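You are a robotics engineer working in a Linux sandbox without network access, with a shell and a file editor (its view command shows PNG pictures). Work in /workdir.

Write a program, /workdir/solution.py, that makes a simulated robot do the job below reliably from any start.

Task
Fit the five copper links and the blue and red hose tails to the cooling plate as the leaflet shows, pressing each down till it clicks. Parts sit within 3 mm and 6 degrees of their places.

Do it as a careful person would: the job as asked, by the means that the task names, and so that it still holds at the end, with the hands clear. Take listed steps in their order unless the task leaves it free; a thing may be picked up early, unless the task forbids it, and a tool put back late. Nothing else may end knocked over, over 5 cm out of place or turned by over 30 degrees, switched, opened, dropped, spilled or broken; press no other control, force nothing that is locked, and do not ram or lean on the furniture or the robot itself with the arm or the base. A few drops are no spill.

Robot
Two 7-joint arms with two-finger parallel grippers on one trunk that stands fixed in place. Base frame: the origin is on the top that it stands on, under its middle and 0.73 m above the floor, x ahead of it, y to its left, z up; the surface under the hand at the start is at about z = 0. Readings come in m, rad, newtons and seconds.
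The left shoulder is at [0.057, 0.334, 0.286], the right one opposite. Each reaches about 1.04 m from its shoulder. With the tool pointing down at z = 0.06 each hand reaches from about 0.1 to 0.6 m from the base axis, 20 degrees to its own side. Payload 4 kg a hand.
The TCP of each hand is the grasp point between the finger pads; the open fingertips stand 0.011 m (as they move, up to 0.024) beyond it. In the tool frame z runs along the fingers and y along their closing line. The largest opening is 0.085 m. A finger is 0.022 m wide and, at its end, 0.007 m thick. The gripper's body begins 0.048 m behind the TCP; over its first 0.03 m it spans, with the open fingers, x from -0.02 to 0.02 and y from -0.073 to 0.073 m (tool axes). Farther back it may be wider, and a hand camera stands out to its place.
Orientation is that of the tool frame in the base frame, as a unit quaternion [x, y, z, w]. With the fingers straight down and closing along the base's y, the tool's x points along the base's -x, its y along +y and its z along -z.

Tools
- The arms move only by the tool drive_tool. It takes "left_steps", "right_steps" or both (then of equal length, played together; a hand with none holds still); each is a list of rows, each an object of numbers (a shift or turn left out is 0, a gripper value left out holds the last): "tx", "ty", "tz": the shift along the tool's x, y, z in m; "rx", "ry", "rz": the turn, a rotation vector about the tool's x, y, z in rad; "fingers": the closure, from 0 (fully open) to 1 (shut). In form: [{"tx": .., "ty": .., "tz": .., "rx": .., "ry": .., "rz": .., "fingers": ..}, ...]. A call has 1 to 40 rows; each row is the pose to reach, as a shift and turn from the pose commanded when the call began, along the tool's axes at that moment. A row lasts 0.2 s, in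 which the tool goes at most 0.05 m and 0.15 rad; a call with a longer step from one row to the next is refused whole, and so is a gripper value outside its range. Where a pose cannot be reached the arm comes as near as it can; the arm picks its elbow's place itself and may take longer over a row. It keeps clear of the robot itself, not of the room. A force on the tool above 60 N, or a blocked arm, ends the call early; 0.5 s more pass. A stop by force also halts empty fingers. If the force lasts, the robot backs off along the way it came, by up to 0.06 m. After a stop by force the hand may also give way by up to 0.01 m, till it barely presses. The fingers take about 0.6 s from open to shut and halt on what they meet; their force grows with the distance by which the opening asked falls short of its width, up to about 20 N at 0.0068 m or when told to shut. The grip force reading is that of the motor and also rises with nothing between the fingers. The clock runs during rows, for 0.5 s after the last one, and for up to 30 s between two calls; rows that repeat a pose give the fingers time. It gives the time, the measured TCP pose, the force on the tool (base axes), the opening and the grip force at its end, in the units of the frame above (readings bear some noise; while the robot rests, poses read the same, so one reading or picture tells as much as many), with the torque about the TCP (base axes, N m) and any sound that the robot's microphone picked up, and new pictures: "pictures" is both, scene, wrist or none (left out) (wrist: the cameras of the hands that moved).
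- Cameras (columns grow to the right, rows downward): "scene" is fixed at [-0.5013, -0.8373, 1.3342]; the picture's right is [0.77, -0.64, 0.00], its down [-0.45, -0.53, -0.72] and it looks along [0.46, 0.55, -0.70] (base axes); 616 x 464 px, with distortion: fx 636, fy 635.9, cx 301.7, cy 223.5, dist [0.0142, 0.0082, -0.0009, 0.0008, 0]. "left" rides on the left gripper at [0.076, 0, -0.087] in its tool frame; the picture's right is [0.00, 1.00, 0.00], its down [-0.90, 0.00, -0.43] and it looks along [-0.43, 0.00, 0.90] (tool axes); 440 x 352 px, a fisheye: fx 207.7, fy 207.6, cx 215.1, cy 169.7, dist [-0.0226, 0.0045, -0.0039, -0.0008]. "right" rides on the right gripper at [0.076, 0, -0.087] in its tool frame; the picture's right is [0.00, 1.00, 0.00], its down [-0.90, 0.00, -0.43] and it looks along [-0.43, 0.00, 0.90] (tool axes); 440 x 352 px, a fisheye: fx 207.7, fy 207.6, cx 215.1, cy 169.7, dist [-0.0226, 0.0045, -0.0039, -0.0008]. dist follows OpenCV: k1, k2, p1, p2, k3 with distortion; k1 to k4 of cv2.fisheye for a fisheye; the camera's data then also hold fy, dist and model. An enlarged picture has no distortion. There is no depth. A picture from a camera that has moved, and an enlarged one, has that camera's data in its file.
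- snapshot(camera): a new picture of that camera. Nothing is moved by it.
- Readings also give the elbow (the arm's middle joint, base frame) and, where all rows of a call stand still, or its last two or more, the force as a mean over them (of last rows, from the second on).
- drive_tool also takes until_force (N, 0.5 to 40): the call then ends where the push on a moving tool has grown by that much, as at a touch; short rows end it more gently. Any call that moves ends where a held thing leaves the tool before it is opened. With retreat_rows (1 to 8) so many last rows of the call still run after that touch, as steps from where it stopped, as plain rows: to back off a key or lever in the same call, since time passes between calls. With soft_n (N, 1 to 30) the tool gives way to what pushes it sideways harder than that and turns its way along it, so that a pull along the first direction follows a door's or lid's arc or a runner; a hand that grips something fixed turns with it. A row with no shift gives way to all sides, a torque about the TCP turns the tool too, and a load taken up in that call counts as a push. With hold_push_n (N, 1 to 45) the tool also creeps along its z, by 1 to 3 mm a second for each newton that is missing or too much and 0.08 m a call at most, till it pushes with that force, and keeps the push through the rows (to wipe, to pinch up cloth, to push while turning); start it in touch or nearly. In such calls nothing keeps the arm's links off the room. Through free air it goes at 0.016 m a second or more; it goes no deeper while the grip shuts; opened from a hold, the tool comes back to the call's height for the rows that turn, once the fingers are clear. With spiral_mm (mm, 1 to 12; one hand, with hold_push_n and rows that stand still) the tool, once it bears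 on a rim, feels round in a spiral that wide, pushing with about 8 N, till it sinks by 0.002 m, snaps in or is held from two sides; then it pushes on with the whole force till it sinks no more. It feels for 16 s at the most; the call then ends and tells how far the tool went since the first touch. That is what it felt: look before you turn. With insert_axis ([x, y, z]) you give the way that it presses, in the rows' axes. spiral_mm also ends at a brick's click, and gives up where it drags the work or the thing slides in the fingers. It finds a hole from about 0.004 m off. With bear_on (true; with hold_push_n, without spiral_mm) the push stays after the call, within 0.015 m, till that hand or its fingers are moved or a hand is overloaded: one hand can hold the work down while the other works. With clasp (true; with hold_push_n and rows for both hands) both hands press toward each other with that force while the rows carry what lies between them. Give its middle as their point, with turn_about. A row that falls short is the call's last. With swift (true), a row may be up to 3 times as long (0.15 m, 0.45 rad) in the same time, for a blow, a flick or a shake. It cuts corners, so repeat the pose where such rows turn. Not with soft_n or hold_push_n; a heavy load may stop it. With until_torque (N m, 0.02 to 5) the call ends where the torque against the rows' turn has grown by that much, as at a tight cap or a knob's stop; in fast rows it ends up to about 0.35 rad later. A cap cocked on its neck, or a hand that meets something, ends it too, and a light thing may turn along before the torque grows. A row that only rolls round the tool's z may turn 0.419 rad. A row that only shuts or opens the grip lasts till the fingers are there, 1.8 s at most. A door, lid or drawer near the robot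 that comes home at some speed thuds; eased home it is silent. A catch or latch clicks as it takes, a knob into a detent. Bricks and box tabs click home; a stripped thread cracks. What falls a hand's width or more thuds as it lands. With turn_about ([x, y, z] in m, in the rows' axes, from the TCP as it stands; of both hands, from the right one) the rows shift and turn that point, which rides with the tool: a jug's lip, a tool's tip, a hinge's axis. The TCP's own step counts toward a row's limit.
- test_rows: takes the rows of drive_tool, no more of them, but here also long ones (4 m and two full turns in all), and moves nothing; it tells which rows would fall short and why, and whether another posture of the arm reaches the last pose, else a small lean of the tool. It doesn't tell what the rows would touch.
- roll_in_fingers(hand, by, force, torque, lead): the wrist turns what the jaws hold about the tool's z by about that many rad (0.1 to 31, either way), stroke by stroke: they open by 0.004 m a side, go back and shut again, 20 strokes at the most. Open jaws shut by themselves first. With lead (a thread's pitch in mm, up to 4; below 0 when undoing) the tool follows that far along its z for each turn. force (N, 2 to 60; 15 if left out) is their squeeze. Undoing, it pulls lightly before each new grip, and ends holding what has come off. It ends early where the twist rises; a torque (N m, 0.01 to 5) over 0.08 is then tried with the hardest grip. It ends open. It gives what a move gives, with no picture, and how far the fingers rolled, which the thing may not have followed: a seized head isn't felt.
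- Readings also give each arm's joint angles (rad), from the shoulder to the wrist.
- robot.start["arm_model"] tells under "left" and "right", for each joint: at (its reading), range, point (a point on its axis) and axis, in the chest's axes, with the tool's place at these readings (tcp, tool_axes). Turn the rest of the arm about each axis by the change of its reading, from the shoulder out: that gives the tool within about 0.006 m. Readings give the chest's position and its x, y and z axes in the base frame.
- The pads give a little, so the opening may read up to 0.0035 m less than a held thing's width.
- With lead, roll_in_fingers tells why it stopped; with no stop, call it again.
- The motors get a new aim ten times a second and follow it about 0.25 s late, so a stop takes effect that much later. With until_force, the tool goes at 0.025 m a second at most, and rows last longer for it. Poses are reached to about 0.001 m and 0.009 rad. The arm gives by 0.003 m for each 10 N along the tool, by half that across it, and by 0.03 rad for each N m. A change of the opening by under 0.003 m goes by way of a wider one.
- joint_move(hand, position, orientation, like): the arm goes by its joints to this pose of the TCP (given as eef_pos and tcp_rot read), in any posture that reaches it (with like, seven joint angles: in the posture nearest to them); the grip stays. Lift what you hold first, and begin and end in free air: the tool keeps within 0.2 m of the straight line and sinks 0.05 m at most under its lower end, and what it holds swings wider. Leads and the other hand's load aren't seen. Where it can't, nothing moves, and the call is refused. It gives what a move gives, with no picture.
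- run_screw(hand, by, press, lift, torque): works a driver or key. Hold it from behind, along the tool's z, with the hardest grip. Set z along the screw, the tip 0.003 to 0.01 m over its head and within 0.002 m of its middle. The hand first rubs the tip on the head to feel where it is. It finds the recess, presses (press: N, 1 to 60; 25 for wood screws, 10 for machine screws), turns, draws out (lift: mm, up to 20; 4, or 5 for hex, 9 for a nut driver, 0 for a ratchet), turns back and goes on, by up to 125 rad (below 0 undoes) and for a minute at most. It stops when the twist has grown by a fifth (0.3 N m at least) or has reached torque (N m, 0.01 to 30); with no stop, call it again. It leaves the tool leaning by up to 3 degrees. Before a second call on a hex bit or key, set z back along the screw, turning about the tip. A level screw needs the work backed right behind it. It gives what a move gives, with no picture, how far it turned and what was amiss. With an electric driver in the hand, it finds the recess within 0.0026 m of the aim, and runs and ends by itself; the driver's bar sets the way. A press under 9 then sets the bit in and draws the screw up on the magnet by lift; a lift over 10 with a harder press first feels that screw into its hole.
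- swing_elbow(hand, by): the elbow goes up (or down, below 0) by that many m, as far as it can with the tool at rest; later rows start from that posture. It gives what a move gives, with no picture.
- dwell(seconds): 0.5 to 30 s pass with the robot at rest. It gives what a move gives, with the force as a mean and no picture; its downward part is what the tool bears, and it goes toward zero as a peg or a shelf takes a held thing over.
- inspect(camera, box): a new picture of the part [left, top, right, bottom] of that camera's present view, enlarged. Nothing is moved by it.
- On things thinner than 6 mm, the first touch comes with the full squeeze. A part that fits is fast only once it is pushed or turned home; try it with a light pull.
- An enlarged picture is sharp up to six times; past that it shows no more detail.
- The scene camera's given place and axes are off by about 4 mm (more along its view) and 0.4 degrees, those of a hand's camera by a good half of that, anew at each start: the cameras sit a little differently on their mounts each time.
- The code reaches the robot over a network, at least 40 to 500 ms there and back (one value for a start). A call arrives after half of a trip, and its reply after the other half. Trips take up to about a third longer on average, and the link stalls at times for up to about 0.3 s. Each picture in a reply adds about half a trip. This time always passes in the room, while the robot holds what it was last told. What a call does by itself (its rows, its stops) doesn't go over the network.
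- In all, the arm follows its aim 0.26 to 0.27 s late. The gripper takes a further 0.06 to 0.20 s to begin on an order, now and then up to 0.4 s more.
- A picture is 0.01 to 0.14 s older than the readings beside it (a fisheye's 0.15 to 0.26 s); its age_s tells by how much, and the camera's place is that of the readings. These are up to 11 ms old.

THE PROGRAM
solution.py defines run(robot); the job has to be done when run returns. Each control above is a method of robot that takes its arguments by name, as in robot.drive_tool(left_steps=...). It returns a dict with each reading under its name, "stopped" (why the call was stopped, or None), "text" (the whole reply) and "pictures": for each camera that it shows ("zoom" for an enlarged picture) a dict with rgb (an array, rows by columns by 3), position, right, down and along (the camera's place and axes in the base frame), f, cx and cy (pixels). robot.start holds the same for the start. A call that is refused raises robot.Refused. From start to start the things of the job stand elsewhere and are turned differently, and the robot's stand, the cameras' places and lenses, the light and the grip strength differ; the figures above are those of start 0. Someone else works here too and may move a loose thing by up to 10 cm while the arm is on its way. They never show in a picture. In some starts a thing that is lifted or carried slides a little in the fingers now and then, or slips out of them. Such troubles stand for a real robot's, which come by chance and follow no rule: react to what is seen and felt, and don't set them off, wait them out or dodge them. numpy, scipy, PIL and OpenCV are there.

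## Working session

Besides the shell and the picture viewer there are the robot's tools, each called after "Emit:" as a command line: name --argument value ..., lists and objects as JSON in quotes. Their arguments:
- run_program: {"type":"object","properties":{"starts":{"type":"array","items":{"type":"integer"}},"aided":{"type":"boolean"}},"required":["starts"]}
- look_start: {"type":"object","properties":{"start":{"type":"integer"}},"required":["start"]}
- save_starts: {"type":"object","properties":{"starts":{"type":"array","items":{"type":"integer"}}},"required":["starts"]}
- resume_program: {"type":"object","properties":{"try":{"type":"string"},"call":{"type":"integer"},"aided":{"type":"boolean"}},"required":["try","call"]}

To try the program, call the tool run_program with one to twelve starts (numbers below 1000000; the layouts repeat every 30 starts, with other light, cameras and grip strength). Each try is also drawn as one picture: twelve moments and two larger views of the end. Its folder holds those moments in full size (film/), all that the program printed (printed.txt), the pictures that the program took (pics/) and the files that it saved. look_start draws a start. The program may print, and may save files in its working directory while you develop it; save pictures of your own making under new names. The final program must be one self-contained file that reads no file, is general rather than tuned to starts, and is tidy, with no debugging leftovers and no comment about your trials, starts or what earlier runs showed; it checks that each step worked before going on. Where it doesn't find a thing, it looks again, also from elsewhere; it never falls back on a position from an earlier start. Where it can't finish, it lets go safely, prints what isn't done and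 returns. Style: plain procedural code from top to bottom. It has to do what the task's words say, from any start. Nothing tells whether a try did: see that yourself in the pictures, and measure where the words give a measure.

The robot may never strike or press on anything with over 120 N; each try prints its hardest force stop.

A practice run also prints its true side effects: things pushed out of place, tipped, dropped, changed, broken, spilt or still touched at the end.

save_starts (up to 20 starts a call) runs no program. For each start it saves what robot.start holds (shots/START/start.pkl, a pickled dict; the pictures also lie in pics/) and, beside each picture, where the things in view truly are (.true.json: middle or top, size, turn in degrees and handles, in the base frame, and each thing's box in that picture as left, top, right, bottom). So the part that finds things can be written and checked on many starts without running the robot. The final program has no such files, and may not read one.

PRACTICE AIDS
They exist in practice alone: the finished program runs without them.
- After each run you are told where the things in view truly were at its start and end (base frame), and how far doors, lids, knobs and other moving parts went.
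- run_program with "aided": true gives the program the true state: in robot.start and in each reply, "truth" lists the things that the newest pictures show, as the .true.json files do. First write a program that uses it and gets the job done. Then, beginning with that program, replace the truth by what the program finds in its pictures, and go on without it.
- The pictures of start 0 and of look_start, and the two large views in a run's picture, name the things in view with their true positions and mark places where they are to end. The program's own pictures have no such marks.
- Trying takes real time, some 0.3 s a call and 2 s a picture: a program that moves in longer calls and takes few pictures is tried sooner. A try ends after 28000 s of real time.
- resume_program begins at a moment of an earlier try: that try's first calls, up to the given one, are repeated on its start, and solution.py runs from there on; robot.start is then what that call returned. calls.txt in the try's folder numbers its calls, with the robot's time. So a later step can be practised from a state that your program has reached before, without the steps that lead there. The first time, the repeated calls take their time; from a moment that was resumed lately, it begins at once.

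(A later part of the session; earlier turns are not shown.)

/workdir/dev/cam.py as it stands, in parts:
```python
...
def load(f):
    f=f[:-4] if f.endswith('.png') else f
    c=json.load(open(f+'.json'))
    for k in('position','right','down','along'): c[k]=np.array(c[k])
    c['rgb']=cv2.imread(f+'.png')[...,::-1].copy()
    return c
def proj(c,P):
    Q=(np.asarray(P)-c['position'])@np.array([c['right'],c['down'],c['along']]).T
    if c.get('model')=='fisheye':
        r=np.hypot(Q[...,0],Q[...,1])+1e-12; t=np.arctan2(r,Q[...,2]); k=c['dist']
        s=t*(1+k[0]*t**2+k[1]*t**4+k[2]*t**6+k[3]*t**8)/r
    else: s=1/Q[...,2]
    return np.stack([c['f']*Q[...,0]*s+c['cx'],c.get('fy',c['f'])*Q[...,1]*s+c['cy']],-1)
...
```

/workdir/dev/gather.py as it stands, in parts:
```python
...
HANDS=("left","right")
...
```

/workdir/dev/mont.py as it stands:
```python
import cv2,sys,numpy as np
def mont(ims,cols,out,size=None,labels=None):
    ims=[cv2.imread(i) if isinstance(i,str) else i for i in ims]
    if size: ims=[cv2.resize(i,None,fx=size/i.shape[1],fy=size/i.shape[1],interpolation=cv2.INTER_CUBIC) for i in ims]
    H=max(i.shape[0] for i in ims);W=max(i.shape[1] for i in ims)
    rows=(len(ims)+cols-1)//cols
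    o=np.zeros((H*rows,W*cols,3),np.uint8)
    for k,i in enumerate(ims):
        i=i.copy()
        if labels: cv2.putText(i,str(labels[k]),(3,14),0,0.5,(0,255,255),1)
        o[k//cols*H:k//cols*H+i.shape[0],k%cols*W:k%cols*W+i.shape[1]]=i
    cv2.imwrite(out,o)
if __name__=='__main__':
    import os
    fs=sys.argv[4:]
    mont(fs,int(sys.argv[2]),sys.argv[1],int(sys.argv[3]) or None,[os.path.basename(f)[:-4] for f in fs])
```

Emit:
run_program --starts '[9,14,28,6,16,31]' --aided true

```text
start 9: the program ran to its end; ended at 141 s after 69 calls; force stops 0; side effects: none; picture: runs/011_start9/film.png
truly, at the start (base frame, m): copper link middle [0.185, -0.016, 0.03], turned 78.0 degrees; copper link middle [0.427, 0.119, 0.042], turned -132.0 degrees; copper link middle [0.423, 0.212, 0.042], turned -50.0 degrees; copper link middle [0.163, -0.244, 0.009], turned -58.0 degrees; copper link middle [0.19, -0.332, 0.036], turned 39.0 degrees; blue hose tail middle [0.453, -0.258, 0.038], turned 33.0 degrees; red hose tail middle [0.377, -0.488, 0.009], turned 19.0 degrees; blue t-shirt middle [0.605, -0.492, 0.044]; leaflet middle [0.616, -0.044, 0.133], turned -89.0 degrees; cooling plate middle [0.313, -0.095, 0.042], turned -90.0 degrees; cooling kit board middle [0.343, -0.095, 0.018], turned -90.0 degrees; display lip middle [0.418, 0.045, 0.781], turned -90.0 degrees; display kit board middle [0.543, -0.23, 0.768], turned -90.0 degrees
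truly, at the end (base frame, m): copper link middle [0.185, -0.016, 0.03], turned 78.0 degrees; copper link middle [0.427, 0.119, 0.042], turned -132.0 degrees; copper link middle [0.423, 0.212, 0.042], turned -50.0 degrees; copper link middle [0.163, -0.244, 0.009], turned -58.0 degrees; copper link middle [0.19, -0.332, 0.036], turned 39.0 degrees; blue hose tail middle [0.453, -0.258, 0.038], turned 33.0 degrees; red hose tail middle [0.377, -0.488, 0.009], turned 19.0 degrees; blue t-shirt middle [0.605, -0.492, 0.044]; reject base with a missing corner middle [-0.13, 0.61, 0.131], turned 98.0 degrees; orange polishing cloth middle [0.566, 0.351, 0.021]
0 [[-1.7, -3.1, -1.1]] [-0.002, -0.283, 0.021, 2.356, 0.005, 1.068, 0.023] [-0.0544, -0.3375, 0.689]
right [ 0.38 -0.33  0.23] tw 0.00 [[1.8, 2.3, 0.6]] [0.016, 0.127, 0.017, 1.988, -0.005, 1.028, 0.0] [0.1146, -0.3359, 0.702]
right [ 0.38 -0.1   0.23] tw -0.62 [[-2.1, 2.3, 1.9]] [0.478, 0.293, -0.19, 1.775, 0.061, 1.084, -0.686] [0.1673, -0.2816, 0.6908]
right [ 0.22 -0.1   0.23] tw -0.96 [[0.1, -0.6, -3.2]] [0.654, 0.045, -0.316, 2.098, 0.019, 0.998, -0.981] [0.0749, -0.3233, 0.7058]
right [ 0.293 -0.095  0.202] tw -0.79 [[-1.9, -2.7, 0.8]] [0.572, 0.192, -0.248, 2.023, 0.059, 0.932, -0.852] [0.1288, -0.2906, 0.699]
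right [ 0.313 -0.095  0.252] tw 0.82 [[2.7, 2.5, 0.5]] [0.354, 0.195, -0.468, 1.852, 0.101, 1.124, 0.712] [0.1362, -0.308, 0.6992]
right [ 0.313 -0.165  0.222] tw -0.12 [[-0.2, 0.4, -0.4]] [-0.03, 0.047, -0.143, 2.243, -0.59, 0.888, 0.272] [0.0785, -0.3361, 0.7057]
right [ 0.313 -0.095  0.202] tw -2.32 [[-0.5, -1.8, 0.2]] [0.592, 0.222, -0.18, 1.983, 0.049, 0.939, -2.37] [0.1399, -0.2835, 0.6938]
right [0.242 0.001 0.18 ] tw -0.78 [[1.9, 0.5, -0.5]] [0.618, 0.391, -0.585, 1.901, 0.258, 0.93, -1.031] [0.1917, -0.2451, 0.6772]
right [0.175 0.001 0.18 ] tw 0.86 [[-2.9, -0.6, -0.2]] [0.443, 0.492, -1.108, 1.986, 0.538, 0.99, 0.279] [0.2377, -0.2537, 0.6603]
right [ 0.222 -0.256  0.18 ] tw -0.63 [[1.7, -0.5, -0.7]] [-0.257, -0.133, -0.585, 2.429, -0.096, 0.822, -0.463] [-0.0002, -0.3199, 0.7026]
right [ 0.163 -0.224  0.18 ] tw 0.79 [[-0.8, 1.3, 1.3]] [0.208, -0.225, -0.45, 2.484, -0.134, 0.873, 1.033] [-0.035, -0.3566, 0.6945]
right [ 0.227 -0.38   0.18 ] tw -0.63 [[-0.3, 1.3, 0.1]] [-0.604, -0.136, -0.264, 2.447, -0.052, 0.829, -0.538] [0.0065, -0.3013, 0.7031]
right [ 0.203 -0.317  0.18 ] tw 0.79 [[2.1, -0.2, -0.8]] [-0.192, -0.211, -0.222, 2.501, -0.056, 0.853, 0.892] [-0.029, -0.3179, 0.696]
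right [ 0.498 -0.298  0.18 ] tw -0.79 [[1.5, -1.5, 1.5]] [-0.012, 0.445, -0.112, 1.719, 0.058, 0.977, -0.836] [0.2412, -0.3366, 0.6658]
right [ 0.462 -0.24   0.18 ] tw 0.86 [[-3.0, 2.1, 1.1]] [-0.202, 0.45, -0.593, 1.81, 0.3, 0.97, 0.562] [0.2348, -0.3717, 0.6649]
right [ 0.389 -0.547  0.18 ] tw -0.78 [[0.5, 0.4, 0.3]] [-0.508, 0.351, 0.103, 1.873, -0.049, 0.923, -0.724] [0.183, -0.4036, 0.683]
right [ 0.395 -0.48   0.18 ] tw 0.86 [[1.5, 0.6, -0.2]] [-0.679, 0.321, -0.333, 1.948, 0.138, 0.89, 0.71] [0.1546, -0.4185, 0.6846]
right [ 0.25 -0.5   0.26] tw 0.73 [[2.3, -4.1, -0.8]] [-0.909, -0.049, -0.159, 2.072, -0.009, 1.122, 0.757] [0.0448, -0.3146, 0.7038]

start 14: the program ran to its end; ended at 143 s after 67 calls; force stops 0; side effects: none; picture: runs/011_start14/film.png
truly, at the start (base frame, m): copper link middle [0.475, 0.33, 0.037], turned 37.0 degrees; copper link middle [0.19, 0.241, 0.03], turned -124.0 degrees; copper link middle [0.45, -0.031, 0.042], turned -89.0 degrees; copper link middle [0.164, -0.061, 0.009], turned 114.0 degrees; copper link middle [0.178, -0.216, 0.03], turned 119.0 degrees; blue hose tail middle [0.268, -0.166, 0.038], turned -71.0 degrees; red hose tail middle [0.314, -0.203, 0.038], turned 160.0 degrees; cooling plate middle [0.313, 0.055, 0.042], turned -90.0 degrees; cooling kit board middle [0.343, 0.055, 0.018], turned -90.0 degrees; leaflet middle [0.607, -0.018, 0.133], turned -93.0 degrees; blue t-shirt middle [0.605, -0.342, 0.044]
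truly, at the end (base frame, m): copper link middle [0.475, 0.33, 0.037], turned 37.0 degrees; copper link middle [0.19, 0.241, 0.03], turned -124.0 degrees; copper link middle [0.45, -0.031, 0.042], turned -89.0 degrees; copper link middle [0.164, -0.061, 0.009], turned 114.0 degrees; copper link middle [0.178, -0.216, 0.03], turned 119.0 degrees; blue hose tail middle [0.268, -0.166, 0.038], turned -71.0 degrees; red hose tail middle [0.314, -0.203, 0.038], turned 160.0 degrees; orange polishing cloth middle [0.566, 0.501, 0.021]; blue t-shirt middle [0.605, -0.342, 0.044]
0.23] tw 0.00 [[4.1, -3.4, -4.0]] [-0.808, -0.312, -0.545, 2.339, -0.18, 1.077, 0.37] [-0.0372, -0.2382, 0.6852]
right [ 0.38 -0.33  0.23] tw 0.00 [[-1.8, 2.3, 0.7]] [-0.682, 0.187, -0.791, 1.979, 0.157, 1.035, -0.182] [0.1138, -0.3838, 0.7003]
right [ 0.38 -0.1   0.23] tw -0.62 [[-2.5, -0.7, 0.4]] [0.007, 0.401, -0.846, 1.77, 0.333, 1.121, -0.962] [0.2193, -0.3376, 0.6743]
right [ 0.22 -0.1   0.23] tw -0.96 [[0.5, 2.1, 2.2]] [0.061, 0.098, -0.958, 2.065, 0.096, 1.025, -1.068] [0.0983, -0.3339, 0.7025]
right [0.293 0.055 0.202] tw -1.03 [[3.7, 0.1, 0.1]] [0.499, 0.572, -0.81, 1.63, 0.45, 1.131, -1.426] [0.259, -0.2318, 0.642]
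right [0.313 0.055 0.252] tw 0.58 [[-2.5, -0.8, -0.6]] [0.307, 0.714, -1.243, 1.504, 0.674, 1.407, -0.016] [0.3229, -0.2574, 0.605]
right [ 0.313 -0.015  0.222] tw -0.62 [[0.6, -1.3, 0.5]] [-0.344, 0.424, -1.248, 2.072, 0.164, 0.593, -0.92] [0.216, -0.399, 0.6702]
right [0.313 0.055 0.202] tw -2.56 [[1.1, 0.2, -0.6]] [0.714, 0.497, -0.414, 1.607, 0.225, 1.084, -2.759] [0.2131, -0.2043, 0.6591]
right [ 0.508 -0.046  0.18 ] tw -0.81 [[1.7, 1.2, -0.8]] [0.183, 0.747, -0.709, 1.363, 0.49, 1.21, -1.178] [0.342, -0.2861, 0.5978]
right [ 0.45  -0.011  0.18 ] tw 0.87 [[-1.3, -1.1, -0.1]] [0.098, 0.859, -1.141, 1.482, 0.794, 1.311, 0.244] [0.3748, -0.3076, 0.5655]
right [ 0.221 -0.043  0.18 ] tw -0.76 [[0.3, -1.1, 2.7]] [0.281, 0.372, -0.984, 2.044, 0.386, 0.922, -1.168] [0.201, -0.298, 0.6816]
right [ 0.154 -0.044  0.18 ] tw 0.85 [[-1.5, 2.3, -2.7]] [0.25, 0.644, -1.496, 2.119, 0.74, 1.1, -0.021] [0.3053, -0.2804, 0.6261]
right [ 0.237 -0.224  0.18 ] tw -0.67 [[1.0, -0.8, 1.2]] [-1.093, 0.175, -1.723, 2.349, 0.234, 0.834, -0.923] [0.0804, -0.3954, 0.7022]
right [ 0.176 -0.196  0.18 ] tw 0.81 [[0.4, 0.4, -1.0]] [-0.583, 0.557, -1.944, 2.423, 0.611, 1.035, -0.098] [0.2301, -0.4615, 0.6457]
right [ 0.326 -0.18   0.18 ] tw -0.75 [[-2.2, 0.4, -0.4]] [-0.335, 0.346, -1.063, 2.108, 0.386, 0.901, -1.178] [0.1874, -0.3841, 0.6839]
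right [ 0.268 -0.146  0.18 ] tw 0.84 [[1.2, -0.3, 0.2]] [-0.372, 0.632, -1.587, 2.182, 0.728, 1.093, -0.035] [0.2807, -0.4313, 0.6316]
right [ 0.368 -0.228  0.18 ] tw -0.75 [[0.5, 0.6, 0.9]] [-0.454, 0.37, -0.984, 2.053, 0.389, 0.916, -1.18] [0.1889, -0.4017, 0.6809]
right [ 0.318 -0.183  0.18 ] tw 0.85 [[-0.0, -1.0, 0.5]] [-0.52, 0.63, -1.515, 2.129, 0.724, 1.1, 0.0] [0.2669, -0.4587, 0.6318]
right [ 0.25 -0.5   0.26] tw 0.73 [[-0.9, 0.9, -2.2]] [-1.962, 0.703, -1.957, 2.068, 0.646, 1.417, -0.208] [-0.0545, -0.571, 0.6089]

start 28: the program ran to its end; ended at 135 s after 68 calls; force stops 0; side effects: none; picture: runs/011_start28/film.png
truly, at the start (base frame, m): copper link middle [0.239, 0.209, 0.042], turned 131.0 degrees; copper link middle [0.227, -0.168, 0.042], turned -84.0 degrees; copper link middle [0.167, 0.09, 0.009], turned -31.0 degrees; copper link middle [0.218, -0.348, 0.037], turned 18.0 degrees; copper link middle [0.439, -0.228, 0.042], turned -134.0 degrees; blue hose tail middle [0.173, -0.307, 0.009], turned -108.0 degrees; red hose tail middle [0.163, -0.272, 0.026], turned 75.0 degrees; leaflet middle [0.594, -0.114, 0.133], turned -88.0 degrees; cooling plate middle [0.313, -0.095, 0.042], turned -90.0 degrees; blue t-shirt middle [0.605, -0.492, 0.044]; cooling kit board middle [0.343, -0.095, 0.018], turned -90.0 degrees
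truly, at the end (base frame, m): copper link middle [0.239, 0.209, 0.042], turned 131.0 degrees; copper link middle [0.227, -0.168, 0.042], turned -84.0 degrees; copper link middle [0.167, 0.09, 0.009], turned -31.0 degrees; copper link middle [0.218, -0.348, 0.037], turned 18.0 degrees; copper link middle [0.439, -0.228, 0.042], turned -134.0 degrees; blue hose tail middle [0.173, -0.307, 0.009], turned -108.0 degrees; red hose tail middle [0.163, -0.272, 0.026], turned 75.0 degrees; blue t-shirt middle [0.605, -0.492, 0.044]; reject base with a missing corner middle [-0.13, 0.61, 0.131], turned 98.0 degrees; orange polishing cloth middle [0.566, 0.351, 0.021]
2.334, -0.415, 1.262, 0.902] [0.0295, -0.1008, 0.6375]
right [ 0.38 -0.33  0.23] tw 0.00 [[0.3, 1.1, 0.0]] [-2.089, -0.525, -1.564, 1.967, -0.559, 1.236, 0.73] [0.1573, -0.1382, 0.6463]
right [ 0.38 -0.1   0.23] tw -0.62 [[1.6, -0.2, -0.9]] [-1.67, -0.754, -1.585, 1.756, -0.763, 1.426, 0.216] [0.0757, -0.0367, 0.5878]
right [ 0.22 -0.1   0.23] tw -0.96 [[-0.2, -0.8, -0.3]] [-1.045, -0.719, -1.237, 2.077, -0.684, 1.391, 0.047] [-0.0907, -0.0906, 0.6001]
right [ 0.293 -0.095  0.202] tw -0.79 [[-1.7, 0.2, -0.7]] [-1.363, -0.723, -1.484, 2.004, -0.752, 1.304, 0.147] [-0.0103, -0.0539, 0.5959]
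right [ 0.313 -0.095  0.252] tw 0.82 [[1.5, 0.9, 0.6]] [-1.478, -0.375, -1.848, 1.85, -0.386, 1.211, 1.321] [0.0319, -0.1721, 0.6739]
right [ 0.313 -0.165  0.222] tw -0.12 [[0.7, -0.3, 0.7]] [-1.813, -0.335, -1.58, 2.21, -0.829, 1.222, 0.672] [0.0826, -0.1844, 0.6803]
right [ 0.313 -0.095  0.202] tw -2.32 [[-0.4, -0.1, -0.6]] [-1.503, -1.035, -1.237, 1.962, -0.953, 1.635, -1.136] [0.0252, 0.0333, 0.4981]
right [ 0.286 -0.176  0.18 ] tw -0.73 [[0.0, 0.2, 1.1]] [-1.449, -0.637, -1.436, 2.189, -0.7, 1.161, 0.243] [0.0166, -0.0786, 0.6232]
right [ 0.225 -0.148  0.18 ] tw 0.84 [[-0.1, -0.3, -0.4]] [-1.159, -0.209, -1.751, 2.265, -0.274, 0.857, 1.257] [0.0107, -0.2493, 0.6955]
right [ 0.25  -0.399  0.18 ] tw -0.67 [[-0.7, -0.3, 0.9]] [-2.009, -0.374, -1.246, 2.363, -0.436, 0.953, 0.037] [0.1192, -0.1819, 0.6751]
right [ 0.232 -0.334  0.18 ] tw 0.81 [[0.6, 0.1, 0.1]] [-1.155, -0.227, -0.908, 2.433, -0.229, 0.864, 1.199] [0.012, -0.2433, 0.6949]
right [ 0.487 -0.264  0.18 ] tw -0.79 [[-0.8, 0.8, 0.3]] [-2.26, -0.794, -1.792, 1.724, -0.806, 1.314, 0.01] [0.2425, -0.0858, 0.5777]
right [ 0.447 -0.21   0.18 ] tw 0.86 [[0.7, 0.7, -0.4]] [-2.236, -0.525, -2.185, 1.822, -0.494, 1.049, 1.407] [0.1817, -0.1505, 0.6441]
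right [ 0.219 -0.346  0.18 ] tw -0.60 [[-0.7, 0.0, 0.0]] [-1.581, -0.468, -0.955, 2.463, -0.452, 1.005, 0.229] [0.0544, -0.135, 0.6581]
right [ 0.182 -0.289  0.18 ] tw 0.78 [[-0.1, 0.9, 0.3]] [-0.744, -0.389, -0.682, 2.519, -0.295, 0.953, 1.372] [-0.0655, -0.2219, 0.6742]
right [ 0.219 -0.295  0.18 ] tw -0.61 [[0.0, -0.3, 0.0]] [-1.401, -0.543, -0.988, 2.454, -0.517, 1.072, 0.368] [0.0157, -0.1128, 0.6456]
right [ 0.166 -0.252  0.18 ] tw 0.78 [[0.3, -0.4, 0.0]] [-0.539, -0.414, -0.724, 2.517, -0.333, 0.967, 1.463] [-0.0912, -0.2497, 0.6693]
right [ 0.25 -0.5   0.26] tw 0.73 [[0.7, -0.5, -0.6]] [-1.049, -0.056, -0.295, 2.075, -0.019, 1.124, 0.771] [0.0447, -0.3101, 0.7057]

start 6: the program ran to its end; ended at 133 s after 69 calls; force stops 0; side effects: none; picture: runs/011_start6/film.png
truly, at the start (base frame, m): copper link middle [0.405, 0.277, 0.042], turned -31.0 degrees; copper link middle [0.405, -0.097, 0.042], turned -83.0 degrees; copper link middle [0.184, 0.133, 0.036], turned -19.0 degrees; copper link middle [0.388, -0.418, 0.037], turned -77.0 degrees; copper link middle [0.274, -0.357, 0.042], turned -139.0 degrees; blue hose tail middle [0.192, -0.028, 0.026], turned -74.0 degrees; red hose tail middle [0.177, -0.14, 0.009], turned -88.0 degrees; cooling plate middle [0.313, -0.045, 0.042], turned -90.0 degrees; leaflet middle [0.603, -0.091, 0.133], turned -90.0 degrees; cooling kit board middle [0.343, -0.045, 0.018], turned -90.0 degrees; orange polishing cloth middle [0.566, 0.401, 0.021]; blue t-shirt middle [0.605, -0.442, 0.044]
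truly, at the end (base frame, m): copper link middle [0.405, 0.277, 0.042], turned -31.0 degrees; copper link middle [0.405, -0.097, 0.042], turned -83.0 degrees; copper link middle [0.184, 0.133, 0.036], turned -19.0 degrees; copper link middle [0.388, -0.418, 0.037], turned -77.0 degrees; copper link middle [0.274, -0.357, 0.042], turned -139.0 degrees; blue hose tail middle [0.192, -0.028, 0.026], turned -74.0 degrees; red hose tail middle [0.177, -0.14, 0.009], turned -88.0 degrees; orange polishing cloth middle [0.566, 0.401, 0.021]; blue t-shirt middle [0.605, -0.442, 0.044]; reject base with a missing corner middle [-0.13, 0.66, 0.131], turned 98.0 degrees
 2.327, -0.4, 1.237, 0.859] [0.0226, -0.1106, 0.6448]
right [ 0.38 -0.33  0.23] tw 0.00 [[-1.2, 1.5, -4.6]] [-2.101, -0.489, -1.614, 1.981, -0.531, 1.197, 0.695] [0.1521, -0.1491, 0.6525]
right [ 0.38 -0.1   0.23] tw -0.62 [[0.2, 2.5, 1.8]] [-1.667, -0.709, -1.639, 1.749, -0.716, 1.393, 0.166] [0.0751, -0.053, 0.6009]
right [ 0.22 -0.1   0.23] tw -0.96 [[-1.9, -0.4, 2.6]] [-1.016, -0.674, -1.258, 2.07, -0.651, 1.361, -0.012] [-0.0878, -0.107, 0.6099]
right [ 0.293 -0.045  0.202] tw -0.89 [[2.6, 0.7, -2.6]] [-1.375, -0.756, -1.585, 1.888, -0.785, 1.333, 0.023] [-0.0126, -0.0447, 0.5847]
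right [ 0.313 -0.045  0.252] tw 0.73 [[-1.7, -0.4, 0.3]] [-1.491, -0.442, -1.927, 1.759, -0.436, 1.248, 1.239] [0.0319, -0.1466, 0.6631]
right [ 0.313 -0.115  0.222] tw -0.31 [[0.2, 0.3, -0.2]] [-1.667, -0.363, -1.602, 2.194, -0.909, 1.171, 0.55] [0.0659, -0.1735, 0.6784]
right [ 0.313 -0.045  0.202] tw -2.42 [[0.0, -1.0, 0.7]] [-1.452, -1.004, -1.346, 1.848, -0.962, 1.607, -1.337] [0.0065, 0.0236, 0.5077]
right [ 0.462 -0.115  0.18 ] tw -0.80 [[0.9, 2.0, -0.3]] [-1.958, -0.859, -1.777, 1.635, -0.855, 1.377, -0.002] [0.1719, -0.0254, 0.5543]
right [ 0.407 -0.077  0.18 ] tw 0.86 [[-1.9, -0.0, -0.3]] [-1.906, -0.593, -2.14, 1.749, -0.555, 1.11, 1.442] [0.1246, -0.0988, 0.632]
right [ 0.412 -0.473  0.18 ] tw -0.78 [[0.1, 1.6, -1.0]] [-2.665, -0.829, -1.587, 1.899, -0.862, 1.335, 0.168] [0.3348, -0.1756, 0.5615]
right [ 0.404 -0.406  0.18 ] tw 0.86 [[-1.3, -0.6, 0.2]] [-2.566, -0.499, -1.946, 1.979, -0.546, 1.038, 1.511] [0.2232, -0.2047, 0.6537]
right [ 0.305 -0.408  0.18 ] tw -0.72 [[2.2, 0.4, 0.3]] [-2.328, -0.691, -1.349, 2.224, -0.724, 1.208, 0.325] [0.2401, -0.124, 0.6061]
right [ 0.288 -0.343  0.18 ] tw 0.83 [[-0.4, -0.1, -0.3]] [-1.861, -0.237, -1.527, 2.306, -0.314, 0.869, 1.318] [0.0783, -0.2276, 0.6948]
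right [ 0.25  -0.013  0.18 ] tw -0.77 [[-1.0, 0.1, 0.4]] [-1.244, -0.754, -1.648, 1.92, -0.796, 1.271, 0.122] [-0.0462, -0.0595, 0.589]
right [ 0.183 -0.01   0.18 ] tw 0.85 [[2.0, 1.3, -1.1]] [-1.178, -0.442, -2.032, 2.002, -0.475, 0.988, 1.435] [-0.0258, -0.1654, 0.6637]
right [ 0.237 -0.133  0.18 ] tw -0.72 [[0.9, 0.1, -2.1]] [-1.183, -0.628, -1.419, 2.22, -0.695, 1.136, 0.251] [-0.0432, -0.0991, 0.6241]
right [ 0.17  -0.121  0.18 ] tw 0.83 [[0.1, -0.7, 1.8]] [-0.796, -0.176, -1.655, 2.286, -0.241, 0.853, 1.218] [-0.007, -0.2805, 0.698]
right [ 0.25 -0.5   0.26] tw 0.73 [[-2.2, 0.7, 2.0]] [-0.986, -0.07, -0.229, 2.079, -0.017, 1.133, 0.764] [0.0328, -0.3089, 0.7017]

start 16: the program ran to its end; ended at 123 s after 69 calls; force stops 0; side effects: none; picture: runs/011_start16/film.png
truly, at the start (base frame, m): copper link middle [0.177, 0.309, 0.042], turned 54.0 degrees; copper link middle [0.282, 0.332, 0.042], turned 61.0 degrees; copper link middle [0.116, 0.23, 0.03], turned 112.0 degrees; copper link middle [0.379, -0.115, 0.042], turned -112.0 degrees; copper link middle [0.118, -0.106, 0.03], turned -1.0 degrees; blue hose tail middle [0.118, 0.031, 0.009], turned 101.0 degrees; red hose tail middle [0.333, -0.284, 0.038], turned 40.0 degrees; leaflet middle [0.574, 0.065, 0.133], turned -88.0 degrees; orange polishing cloth middle [0.516, 0.501, 0.021]; cooling plate middle [0.263, 0.055, 0.042], turned -90.0 degrees; cooling kit board middle [0.293, 0.055, 0.018], turned -90.0 degrees; blue t-shirt middle [0.555, -0.342, 0.044]; display kit board middle [0.493, -0.08, 0.768], turned -90.0 degrees
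truly, at the end (base frame, m): copper link middle [0.177, 0.309, 0.042], turned 54.0 degrees; copper link middle [0.282, 0.332, 0.042], turned 61.0 degrees; copper link middle [0.116, 0.23, 0.03], turned 112.0 degrees; copper link middle [0.379, -0.115, 0.042], turned -112.0 degrees; copper link middle [0.118, -0.106, 0.03], turned -1.0 degrees; blue hose tail middle [0.118, 0.031, 0.009], turned 101.0 degrees; red hose tail middle [0.333, -0.284, 0.038], turned 40.0 degrees; orange polishing cloth middle [0.516, 0.501, 0.021]; blue t-shirt middle [0.555, -0.342, 0.044]
 0.227 0.18 ] tw 0.78 [[-1.4, 0.8, 0.1]] [-0.688, -0.672, -0.775, 2.525, -0.496, 1.176, 0.396] [-0.1512, 0.1687, 0.6129]
left [ 0.079 -0.015  0.18 ] tw -0.76 [[2.6, 0.1, -1.9]] [-0.813, -0.504, -1.913, 1.998, -0.56, 1.038, 1.445] [-0.0923, 0.1897, 0.6506]
left [0.136 0.022 0.18 ] tw 0.85 [[-2.0, 0.6, 2.3]] [-0.82, -0.794, -1.435, 2.075, -0.82, 1.311, 0.183] [-0.157, 0.1129, 0.5757]
left [0.25 0.5  0.26] tw -0.73 [[3.5, -1.3, 0.9]] [-1.005, -0.058, -0.269, 2.072, -0.014, 1.127, 0.745] [0.0423, 0.3125, 0.7044]
right [ 0.22 -0.33  0.23] tw 0.00 [[2.1, 2.6, -0.7]] [-0.154, -0.274, -0.119, 2.347, -0.035, 1.065, 0.058] [-0.0561, -0.3208, 0.6899]
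right [ 0.38 -0.33  0.23] tw 0.00 [[-2.4, 0.5, 2.1]] [-0.127, 0.12, -0.138, 1.993, 0.019, 1.03, -0.019] [0.1079, -0.3426, 0.7026]
right [ 0.38 -0.1   0.23] tw -0.62 [[0.6, -0.5, 0.5]] [0.368, 0.305, -0.325, 1.775, 0.108, 1.08, -0.73] [0.1782, -0.2925, 0.6873]
right [ 0.22 -0.1   0.23] tw -0.96 [[0.7, -3.3, -2.5]] [0.522, 0.047, -0.442, 2.096, 0.024, 1.002, -0.977] [0.0775, -0.3282, 0.7077]
right [0.243 0.055 0.202] tw -1.13 [[-2.5, 0.7, 4.3]] [0.805, 0.422, -0.457, 1.717, 0.208, 1.049, -1.33] [0.1801, -0.2107, 0.6723]
right [0.263 0.055 0.252] tw 0.49 [[2.7, 0.1, -2.9]] [0.506, 0.494, -0.867, 1.592, 0.393, 1.237, 0.126] [0.2348, -0.2429, 0.6588]
right [ 0.263 -0.015  0.222] tw -0.73 [[-0.1, -0.5, 2.0]] [0.052, 0.119, -0.728, 2.183, -0.435, 0.592, -0.433] [0.1037, -0.3359, 0.7032]
right [0.263 0.055 0.202] tw -2.66 [[-2.1, 0.8, -0.6]] [0.979, 0.414, -0.145, 1.698, 0.059, 1.038, -2.714] [0.1599, -0.1907, 0.6726]
right [ 0.436 -0.133  0.18 ] tw -0.79 [[-0.7, 0.0, -0.5]] [0.215, 0.443, -0.37, 1.768, 0.187, 0.967, -0.967] [0.2344, -0.2987, 0.6663]
right [ 0.381 -0.095  0.18 ] tw 0.86 [[2.1, -1.6, 0.2]] [0.031, 0.499, -0.85, 1.843, 0.45, 1.0, 0.419] [0.2596, -0.3289, 0.6569]
right [ 0.173 -0.082  0.18 ] tw -0.73 [[-1.4, 1.3, -0.6]] [0.483, 0.161, -0.74, 2.204, 0.15, 0.819, -0.897] [0.1196, -0.3076, 0.7016]
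right [ 0.106 -0.09   0.18 ] tw 0.84 [[1.3, -1.0, 1.7]] [0.244, 0.164, -1.225, 2.265, 0.206, 0.831, 0.611] [0.1233, -0.3252, 0.701]
right [ 0.378 -0.324  0.18 ] tw -0.75 [[0.8, 0.2, 0.4]] [-0.4, 0.234, -0.494, 2.087, 0.148, 0.85, -0.909] [0.1482, -0.3715, 0.6977]
right [ 0.343 -0.266  0.18 ] tw 0.85 [[-0.5, -1.1, -0.1]] [-0.597, 0.258, -0.963, 2.155, 0.284, 0.857, 0.527] [0.14, -0.3944, 0.6917]
right [ 0.25 -0.5   0.26] tw 0.73 [[-1.2, 0.3, 1.7]] [-1.246, -0.061, -0.475, 2.066, -0.03, 1.136, 0.785] [0.0461, -0.3038, 0.7081]

start 31: the program ran to its end; ended at 129 s after 68 calls; force stops 0; side effects: none; picture: runs/011_start31/film.png
truly, at the start (base frame, m): copper link middle [0.329, 0.316, 0.042], turned -92.0 degrees; copper link middle [0.173, 0.304, 0.009], turned -168.0 degrees; copper link middle [0.425, 0.312, 0.042], turned -97.0 degrees; copper link middle [0.204, 0.064, 0.037], turned 117.0 degrees; copper link middle [0.425, -0.319, 0.042], turned 158.0 degrees; blue hose tail middle [0.194, -0.207, 0.026], turned 50.0 degrees; red hose tail middle [0.425, -0.007, 0.038], turned 20.0 degrees; leaflet middle [0.611, -0.048, 0.133], turned -85.0 degrees; cooling plate middle [0.313, 0.005, 0.042], turned -90.0 degrees; cooling kit board middle [0.343, 0.005, 0.018], turned -90.0 degrees; orange polishing cloth middle [0.566, 0.451, 0.021]; blue t-shirt middle [0.605, -0.392, 0.044]
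truly, at the end (base frame, m): copper link middle [0.329, 0.316, 0.042], turned -92.0 degrees; copper link middle [0.173, 0.304, 0.009], turned -168.0 degrees; copper link middle [0.425, 0.312, 0.042], turned -97.0 degrees; copper link middle [0.204, 0.064, 0.037], turned 117.0 degrees; copper link middle [0.425, -0.319, 0.042], turned 158.0 degrees; blue hose tail middle [0.194, -0.207, 0.026], turned 50.0 degrees; red hose tail middle [0.425, -0.007, 0.038], turned 20.0 degrees; orange polishing cloth middle [0.566, 0.451, 0.021]; blue t-shirt middle [0.605, -0.392, 0.044]
438 0.327 0.18 ] tw 0.86 [[-0.6, 0.3, 0.3]] [-2.307, -0.665, -1.78, 1.906, -0.714, 1.173, -0.065] [0.2283, 0.1195, 0.6123]
left [0.18  0.009 0.18 ] tw -0.76 [[0.5, 0.2, -0.4]] [-1.415, -0.316, -2.403, 2.016, -0.276, 0.906, 1.134] [0.0241, 0.2003, 0.6833]
left [0.224 0.061 0.18 ] tw 0.85 [[0.3, 0.9, 0.1]] [-1.225, -0.426, -1.883, 2.08, -0.485, 0.983, -0.225] [-0.0141, 0.164, 0.6678]
left [0.25 0.5  0.26] tw -0.73 [[0.3, 0.0, -3.6]] [-0.88, -0.058, -0.133, 2.089, -0.012, 1.114, 0.75] [0.0406, 0.3146, 0.7053]
right [ 0.22 -0.33  0.23] tw 0.00 [[0.2, -0.9, -0.1]] [-0.311, -0.281, -0.208, 2.344, -0.068, 1.073, 0.141] [-0.0552, -0.2991, 0.688]
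right [ 0.38 -0.33  0.23] tw 0.00 [[1.7, 1.3, 0.2]] [-0.251, 0.14, -0.281, 1.983, 0.042, 1.025, -0.049] [0.1132, -0.3512, 0.7055]
right [ 0.38 -0.1   0.23] tw -0.62 [[-2.1, -0.5, -1.0]] [0.258, 0.325, -0.482, 1.777, 0.171, 1.086, -0.796] [0.1884, -0.3042, 0.6857]
right [ 0.22 -0.1   0.23] tw -0.96 [[0.5, -0.1, -0.8]] [0.389, 0.058, -0.59, 2.086, 0.038, 1.005, -0.997] [0.0827, -0.3247, 0.7061]
right [0.293 0.005 0.202] tw -0.96 [[-0.1, 0.7, -0.6]] [0.572, 0.407, -0.539, 1.778, 0.246, 1.025, -1.211] [0.2024, -0.247, 0.6715]
right [0.313 0.005 0.252] tw 0.65 [[1.0, -1.4, 0.5]] [0.257, 0.497, -0.993, 1.632, 0.428, 1.255, 0.244] [0.2496, -0.2845, 0.658]
right [ 0.313 -0.065  0.222] tw -0.48 [[-0.1, 0.4, -1.2]] [-0.332, 0.202, -0.92, 2.15, -0.363, 0.651, -0.293] [0.1316, -0.364, 0.6994]
right [0.313 0.005 0.202] tw -2.49 [[-0.3, -0.1, 0.6]] [0.71, 0.389, -0.291, 1.749, 0.131, 1.019, -2.62] [0.1856, -0.2299, 0.6738]
right [ 0.464 -0.365  0.18 ] tw -0.78 [[0.1, -1.0, 1.0]] [-0.305, 0.394, -0.29, 1.826, 0.136, 0.946, -0.911] [0.2106, -0.3824, 0.6759]
right [ 0.437 -0.303  0.18 ] tw 0.86 [[-0.3, 1.5, -0.6]] [-0.485, 0.422, -0.756, 1.911, 0.36, 0.941, 0.49] [0.2047, -0.4158, 0.6708]
right [ 0.253 -0.216  0.18 ] tw -0.69 [[0.1, 0.0, 1.4]] [-0.201, 0.012, -0.712, 2.32, 0.003, 0.815, -0.672] [0.0598, -0.337, 0.7084]
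right [ 0.193 -0.187  0.18 ] tw 0.82 [[0.4, -0.1, -0.8]] [0.033, -0.084, -0.721, 2.391, -0.068, 0.813, 0.939] [0.0207, -0.3375, 0.7064]
right [ 0.484 -0.017  0.18 ] tw -0.81 [[-0.3, 0.1, -1.3]] [0.49, 0.644, -0.246, 1.395, 0.161, 1.129, -0.934] [0.2841, -0.2163, 0.6239]
right [0.424 0.013 0.18 ] tw 0.87 [[-0.0, 0.0, -0.3]] [0.325, 0.679, -0.737, 1.503, 0.487, 1.138, 0.469] [0.3079, -0.254, 0.614]
right [ 0.25 -0.5   0.26] tw 0.73 [[1.4, 0.7, 1.5]] [-0.77, -0.063, -0.047, 2.077, 0.005, 1.133, 0.721] [0.0373, -0.3149, 0.7043]
```

```bash
cd /workdir; ls runs; grep -h STOP runs/01*/printed.txt | cut -c1-200
```

```text
002_start1
004_start0
005_start0
006_start0
007_start0
008_start0
009_start0
010_start13
011_start14
011_start16
011_start28
011_start31
011_start6
011_start9
```

```bash
cd /workdir
cat > dev/col.py <<'E'
import sys,glob,pickle;sys.path.insert(0,'dev')
from motion0 import *
from mont import mont
from cam import proj
def ramp(v,a,b): return np.clip((v-a)/(b-a),0,1)
def classes(rgb,gain):
    c=rgb.astype(np.float32)*gain.astype(np.float32)
    hue,_,top=cv2.split(cv2.cvtColor(c,cv2.COLOR_RGB2HSV))
    sat=(top-c.min(2))/(top+12)
    hue=(hue+60)%360-60
    copper=ramp(hue,3,9)*ramp(hue,35,29)*ramp(sat,0.28,0.48)
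    brass=ramp(hue,29,37)*ramp(hue,75,62)*ramp(sat,0.38,0.58)
    red=ramp(hue,9,3)*ramp(hue,-35,-20)*ramp(sat,0.28,0.48)
    blue=ramp(hue,205,215)*ramp(hue,260,245)*ramp(sat,0.28,0.48)
    return np.dstack([copper,brass,red,blue])
def gain_of(D,h):
    pl=np.array([t for t in D['truth'] if t['name']=='cooling plate'][0]['centre'])
    P=np.array([[pl[0]+x,pl[1]+y,0.012] for x in np.arange(-.09,.13,.01) for y in np.arange(-.33,.33,.01) if abs(x)>.08 or abs(y)>.17])
    S=[]
    for d in D['data']:
        if d['hand']==h and d['tag']=='survey':
            u=proj(d['pic'],P).round().astype(int); ok=(u[:,0]>40)&(u[:,0]<400)&(u[:,1]>0)&(u[:,1]<195)
            s=d['pic']['rgb'][u[ok,1],u[ok,0]].astype(float); S.append(s)
    s=np.vstack(S)+1; g=1/np.median(s/s.mean(1,keepdims=True),0); return g
if __name__=='__main__':
    ims=[]
    for f in sorted(glob.glob('runs/01[01]*/data.pkl')):
        D=pickle.load(open(f,'rb')); g={h:gain_of(D,h) for h in HANDS}; print(f,{h:g[h].round(2) for h in HANDS})
        sel=[D['data'][2]]+[d for d in D['data'] if d['tag']=='close' and ('tail' in d['part']['name'] or d['part']['tilt'] or d['part']['centre'][0]>0.44)][::2][:3]
        for d in sel:
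            rgb=d['pic']['rgb']; k=classes(rgb,g[d['hand']])
            v=k@np.array([[0,140,255],[0,255,255],[60,0,255],[255,80,0]])
            o=np.clip(rgb*g[d['hand']],0,255)[...,::-1]
            if d['tag']=='close': o=o[60:380,60:380];v=v[60:380,60:380]
            else: o=o[:320,60:380];v=v[:320,60:380]
            ims+=[o.astype(np.uint8),v.clip(0,255).astype(np.uint8)]
    mont(ims,8,'pics/a.png',240)
E
python3 dev/col.py
```

```text
runs/010_start13/data.pkl {'left': array([0.83, 1.03, 1.2 ]), 'right': array([1.02, 0.98, 1.  ])}
runs/011_start14/data.pkl {'left': array([1.03, 0.98, 1.  ]), 'right': array([1.04, 0.98, 0.98])}
runs/011_start16/data.pkl {'left': array([1.02, 0.97, 1.02]), 'right': array([0.99, 0.97, 1.04])}
runs/011_start28/data.pkl {'left': array([1.04, 0.98, 0.99]), 'right': array([0.97, 0.98, 1.05])}
runs/011_start31/data.pkl {'left': array([1.01, 0.97, 1.02]), 'right': array([0.97, 0.97, 1.06])}
runs/011_start6/data.pkl {'left': array([1.02, 0.98, 1.01]), 'right': array([1.08, 0.97, 0.95])}
runs/011_start9/data.pkl {'left': array([1.01, 0.99, 1.  ]), 'right': array([1.03, 0.99, 0.99])}
```

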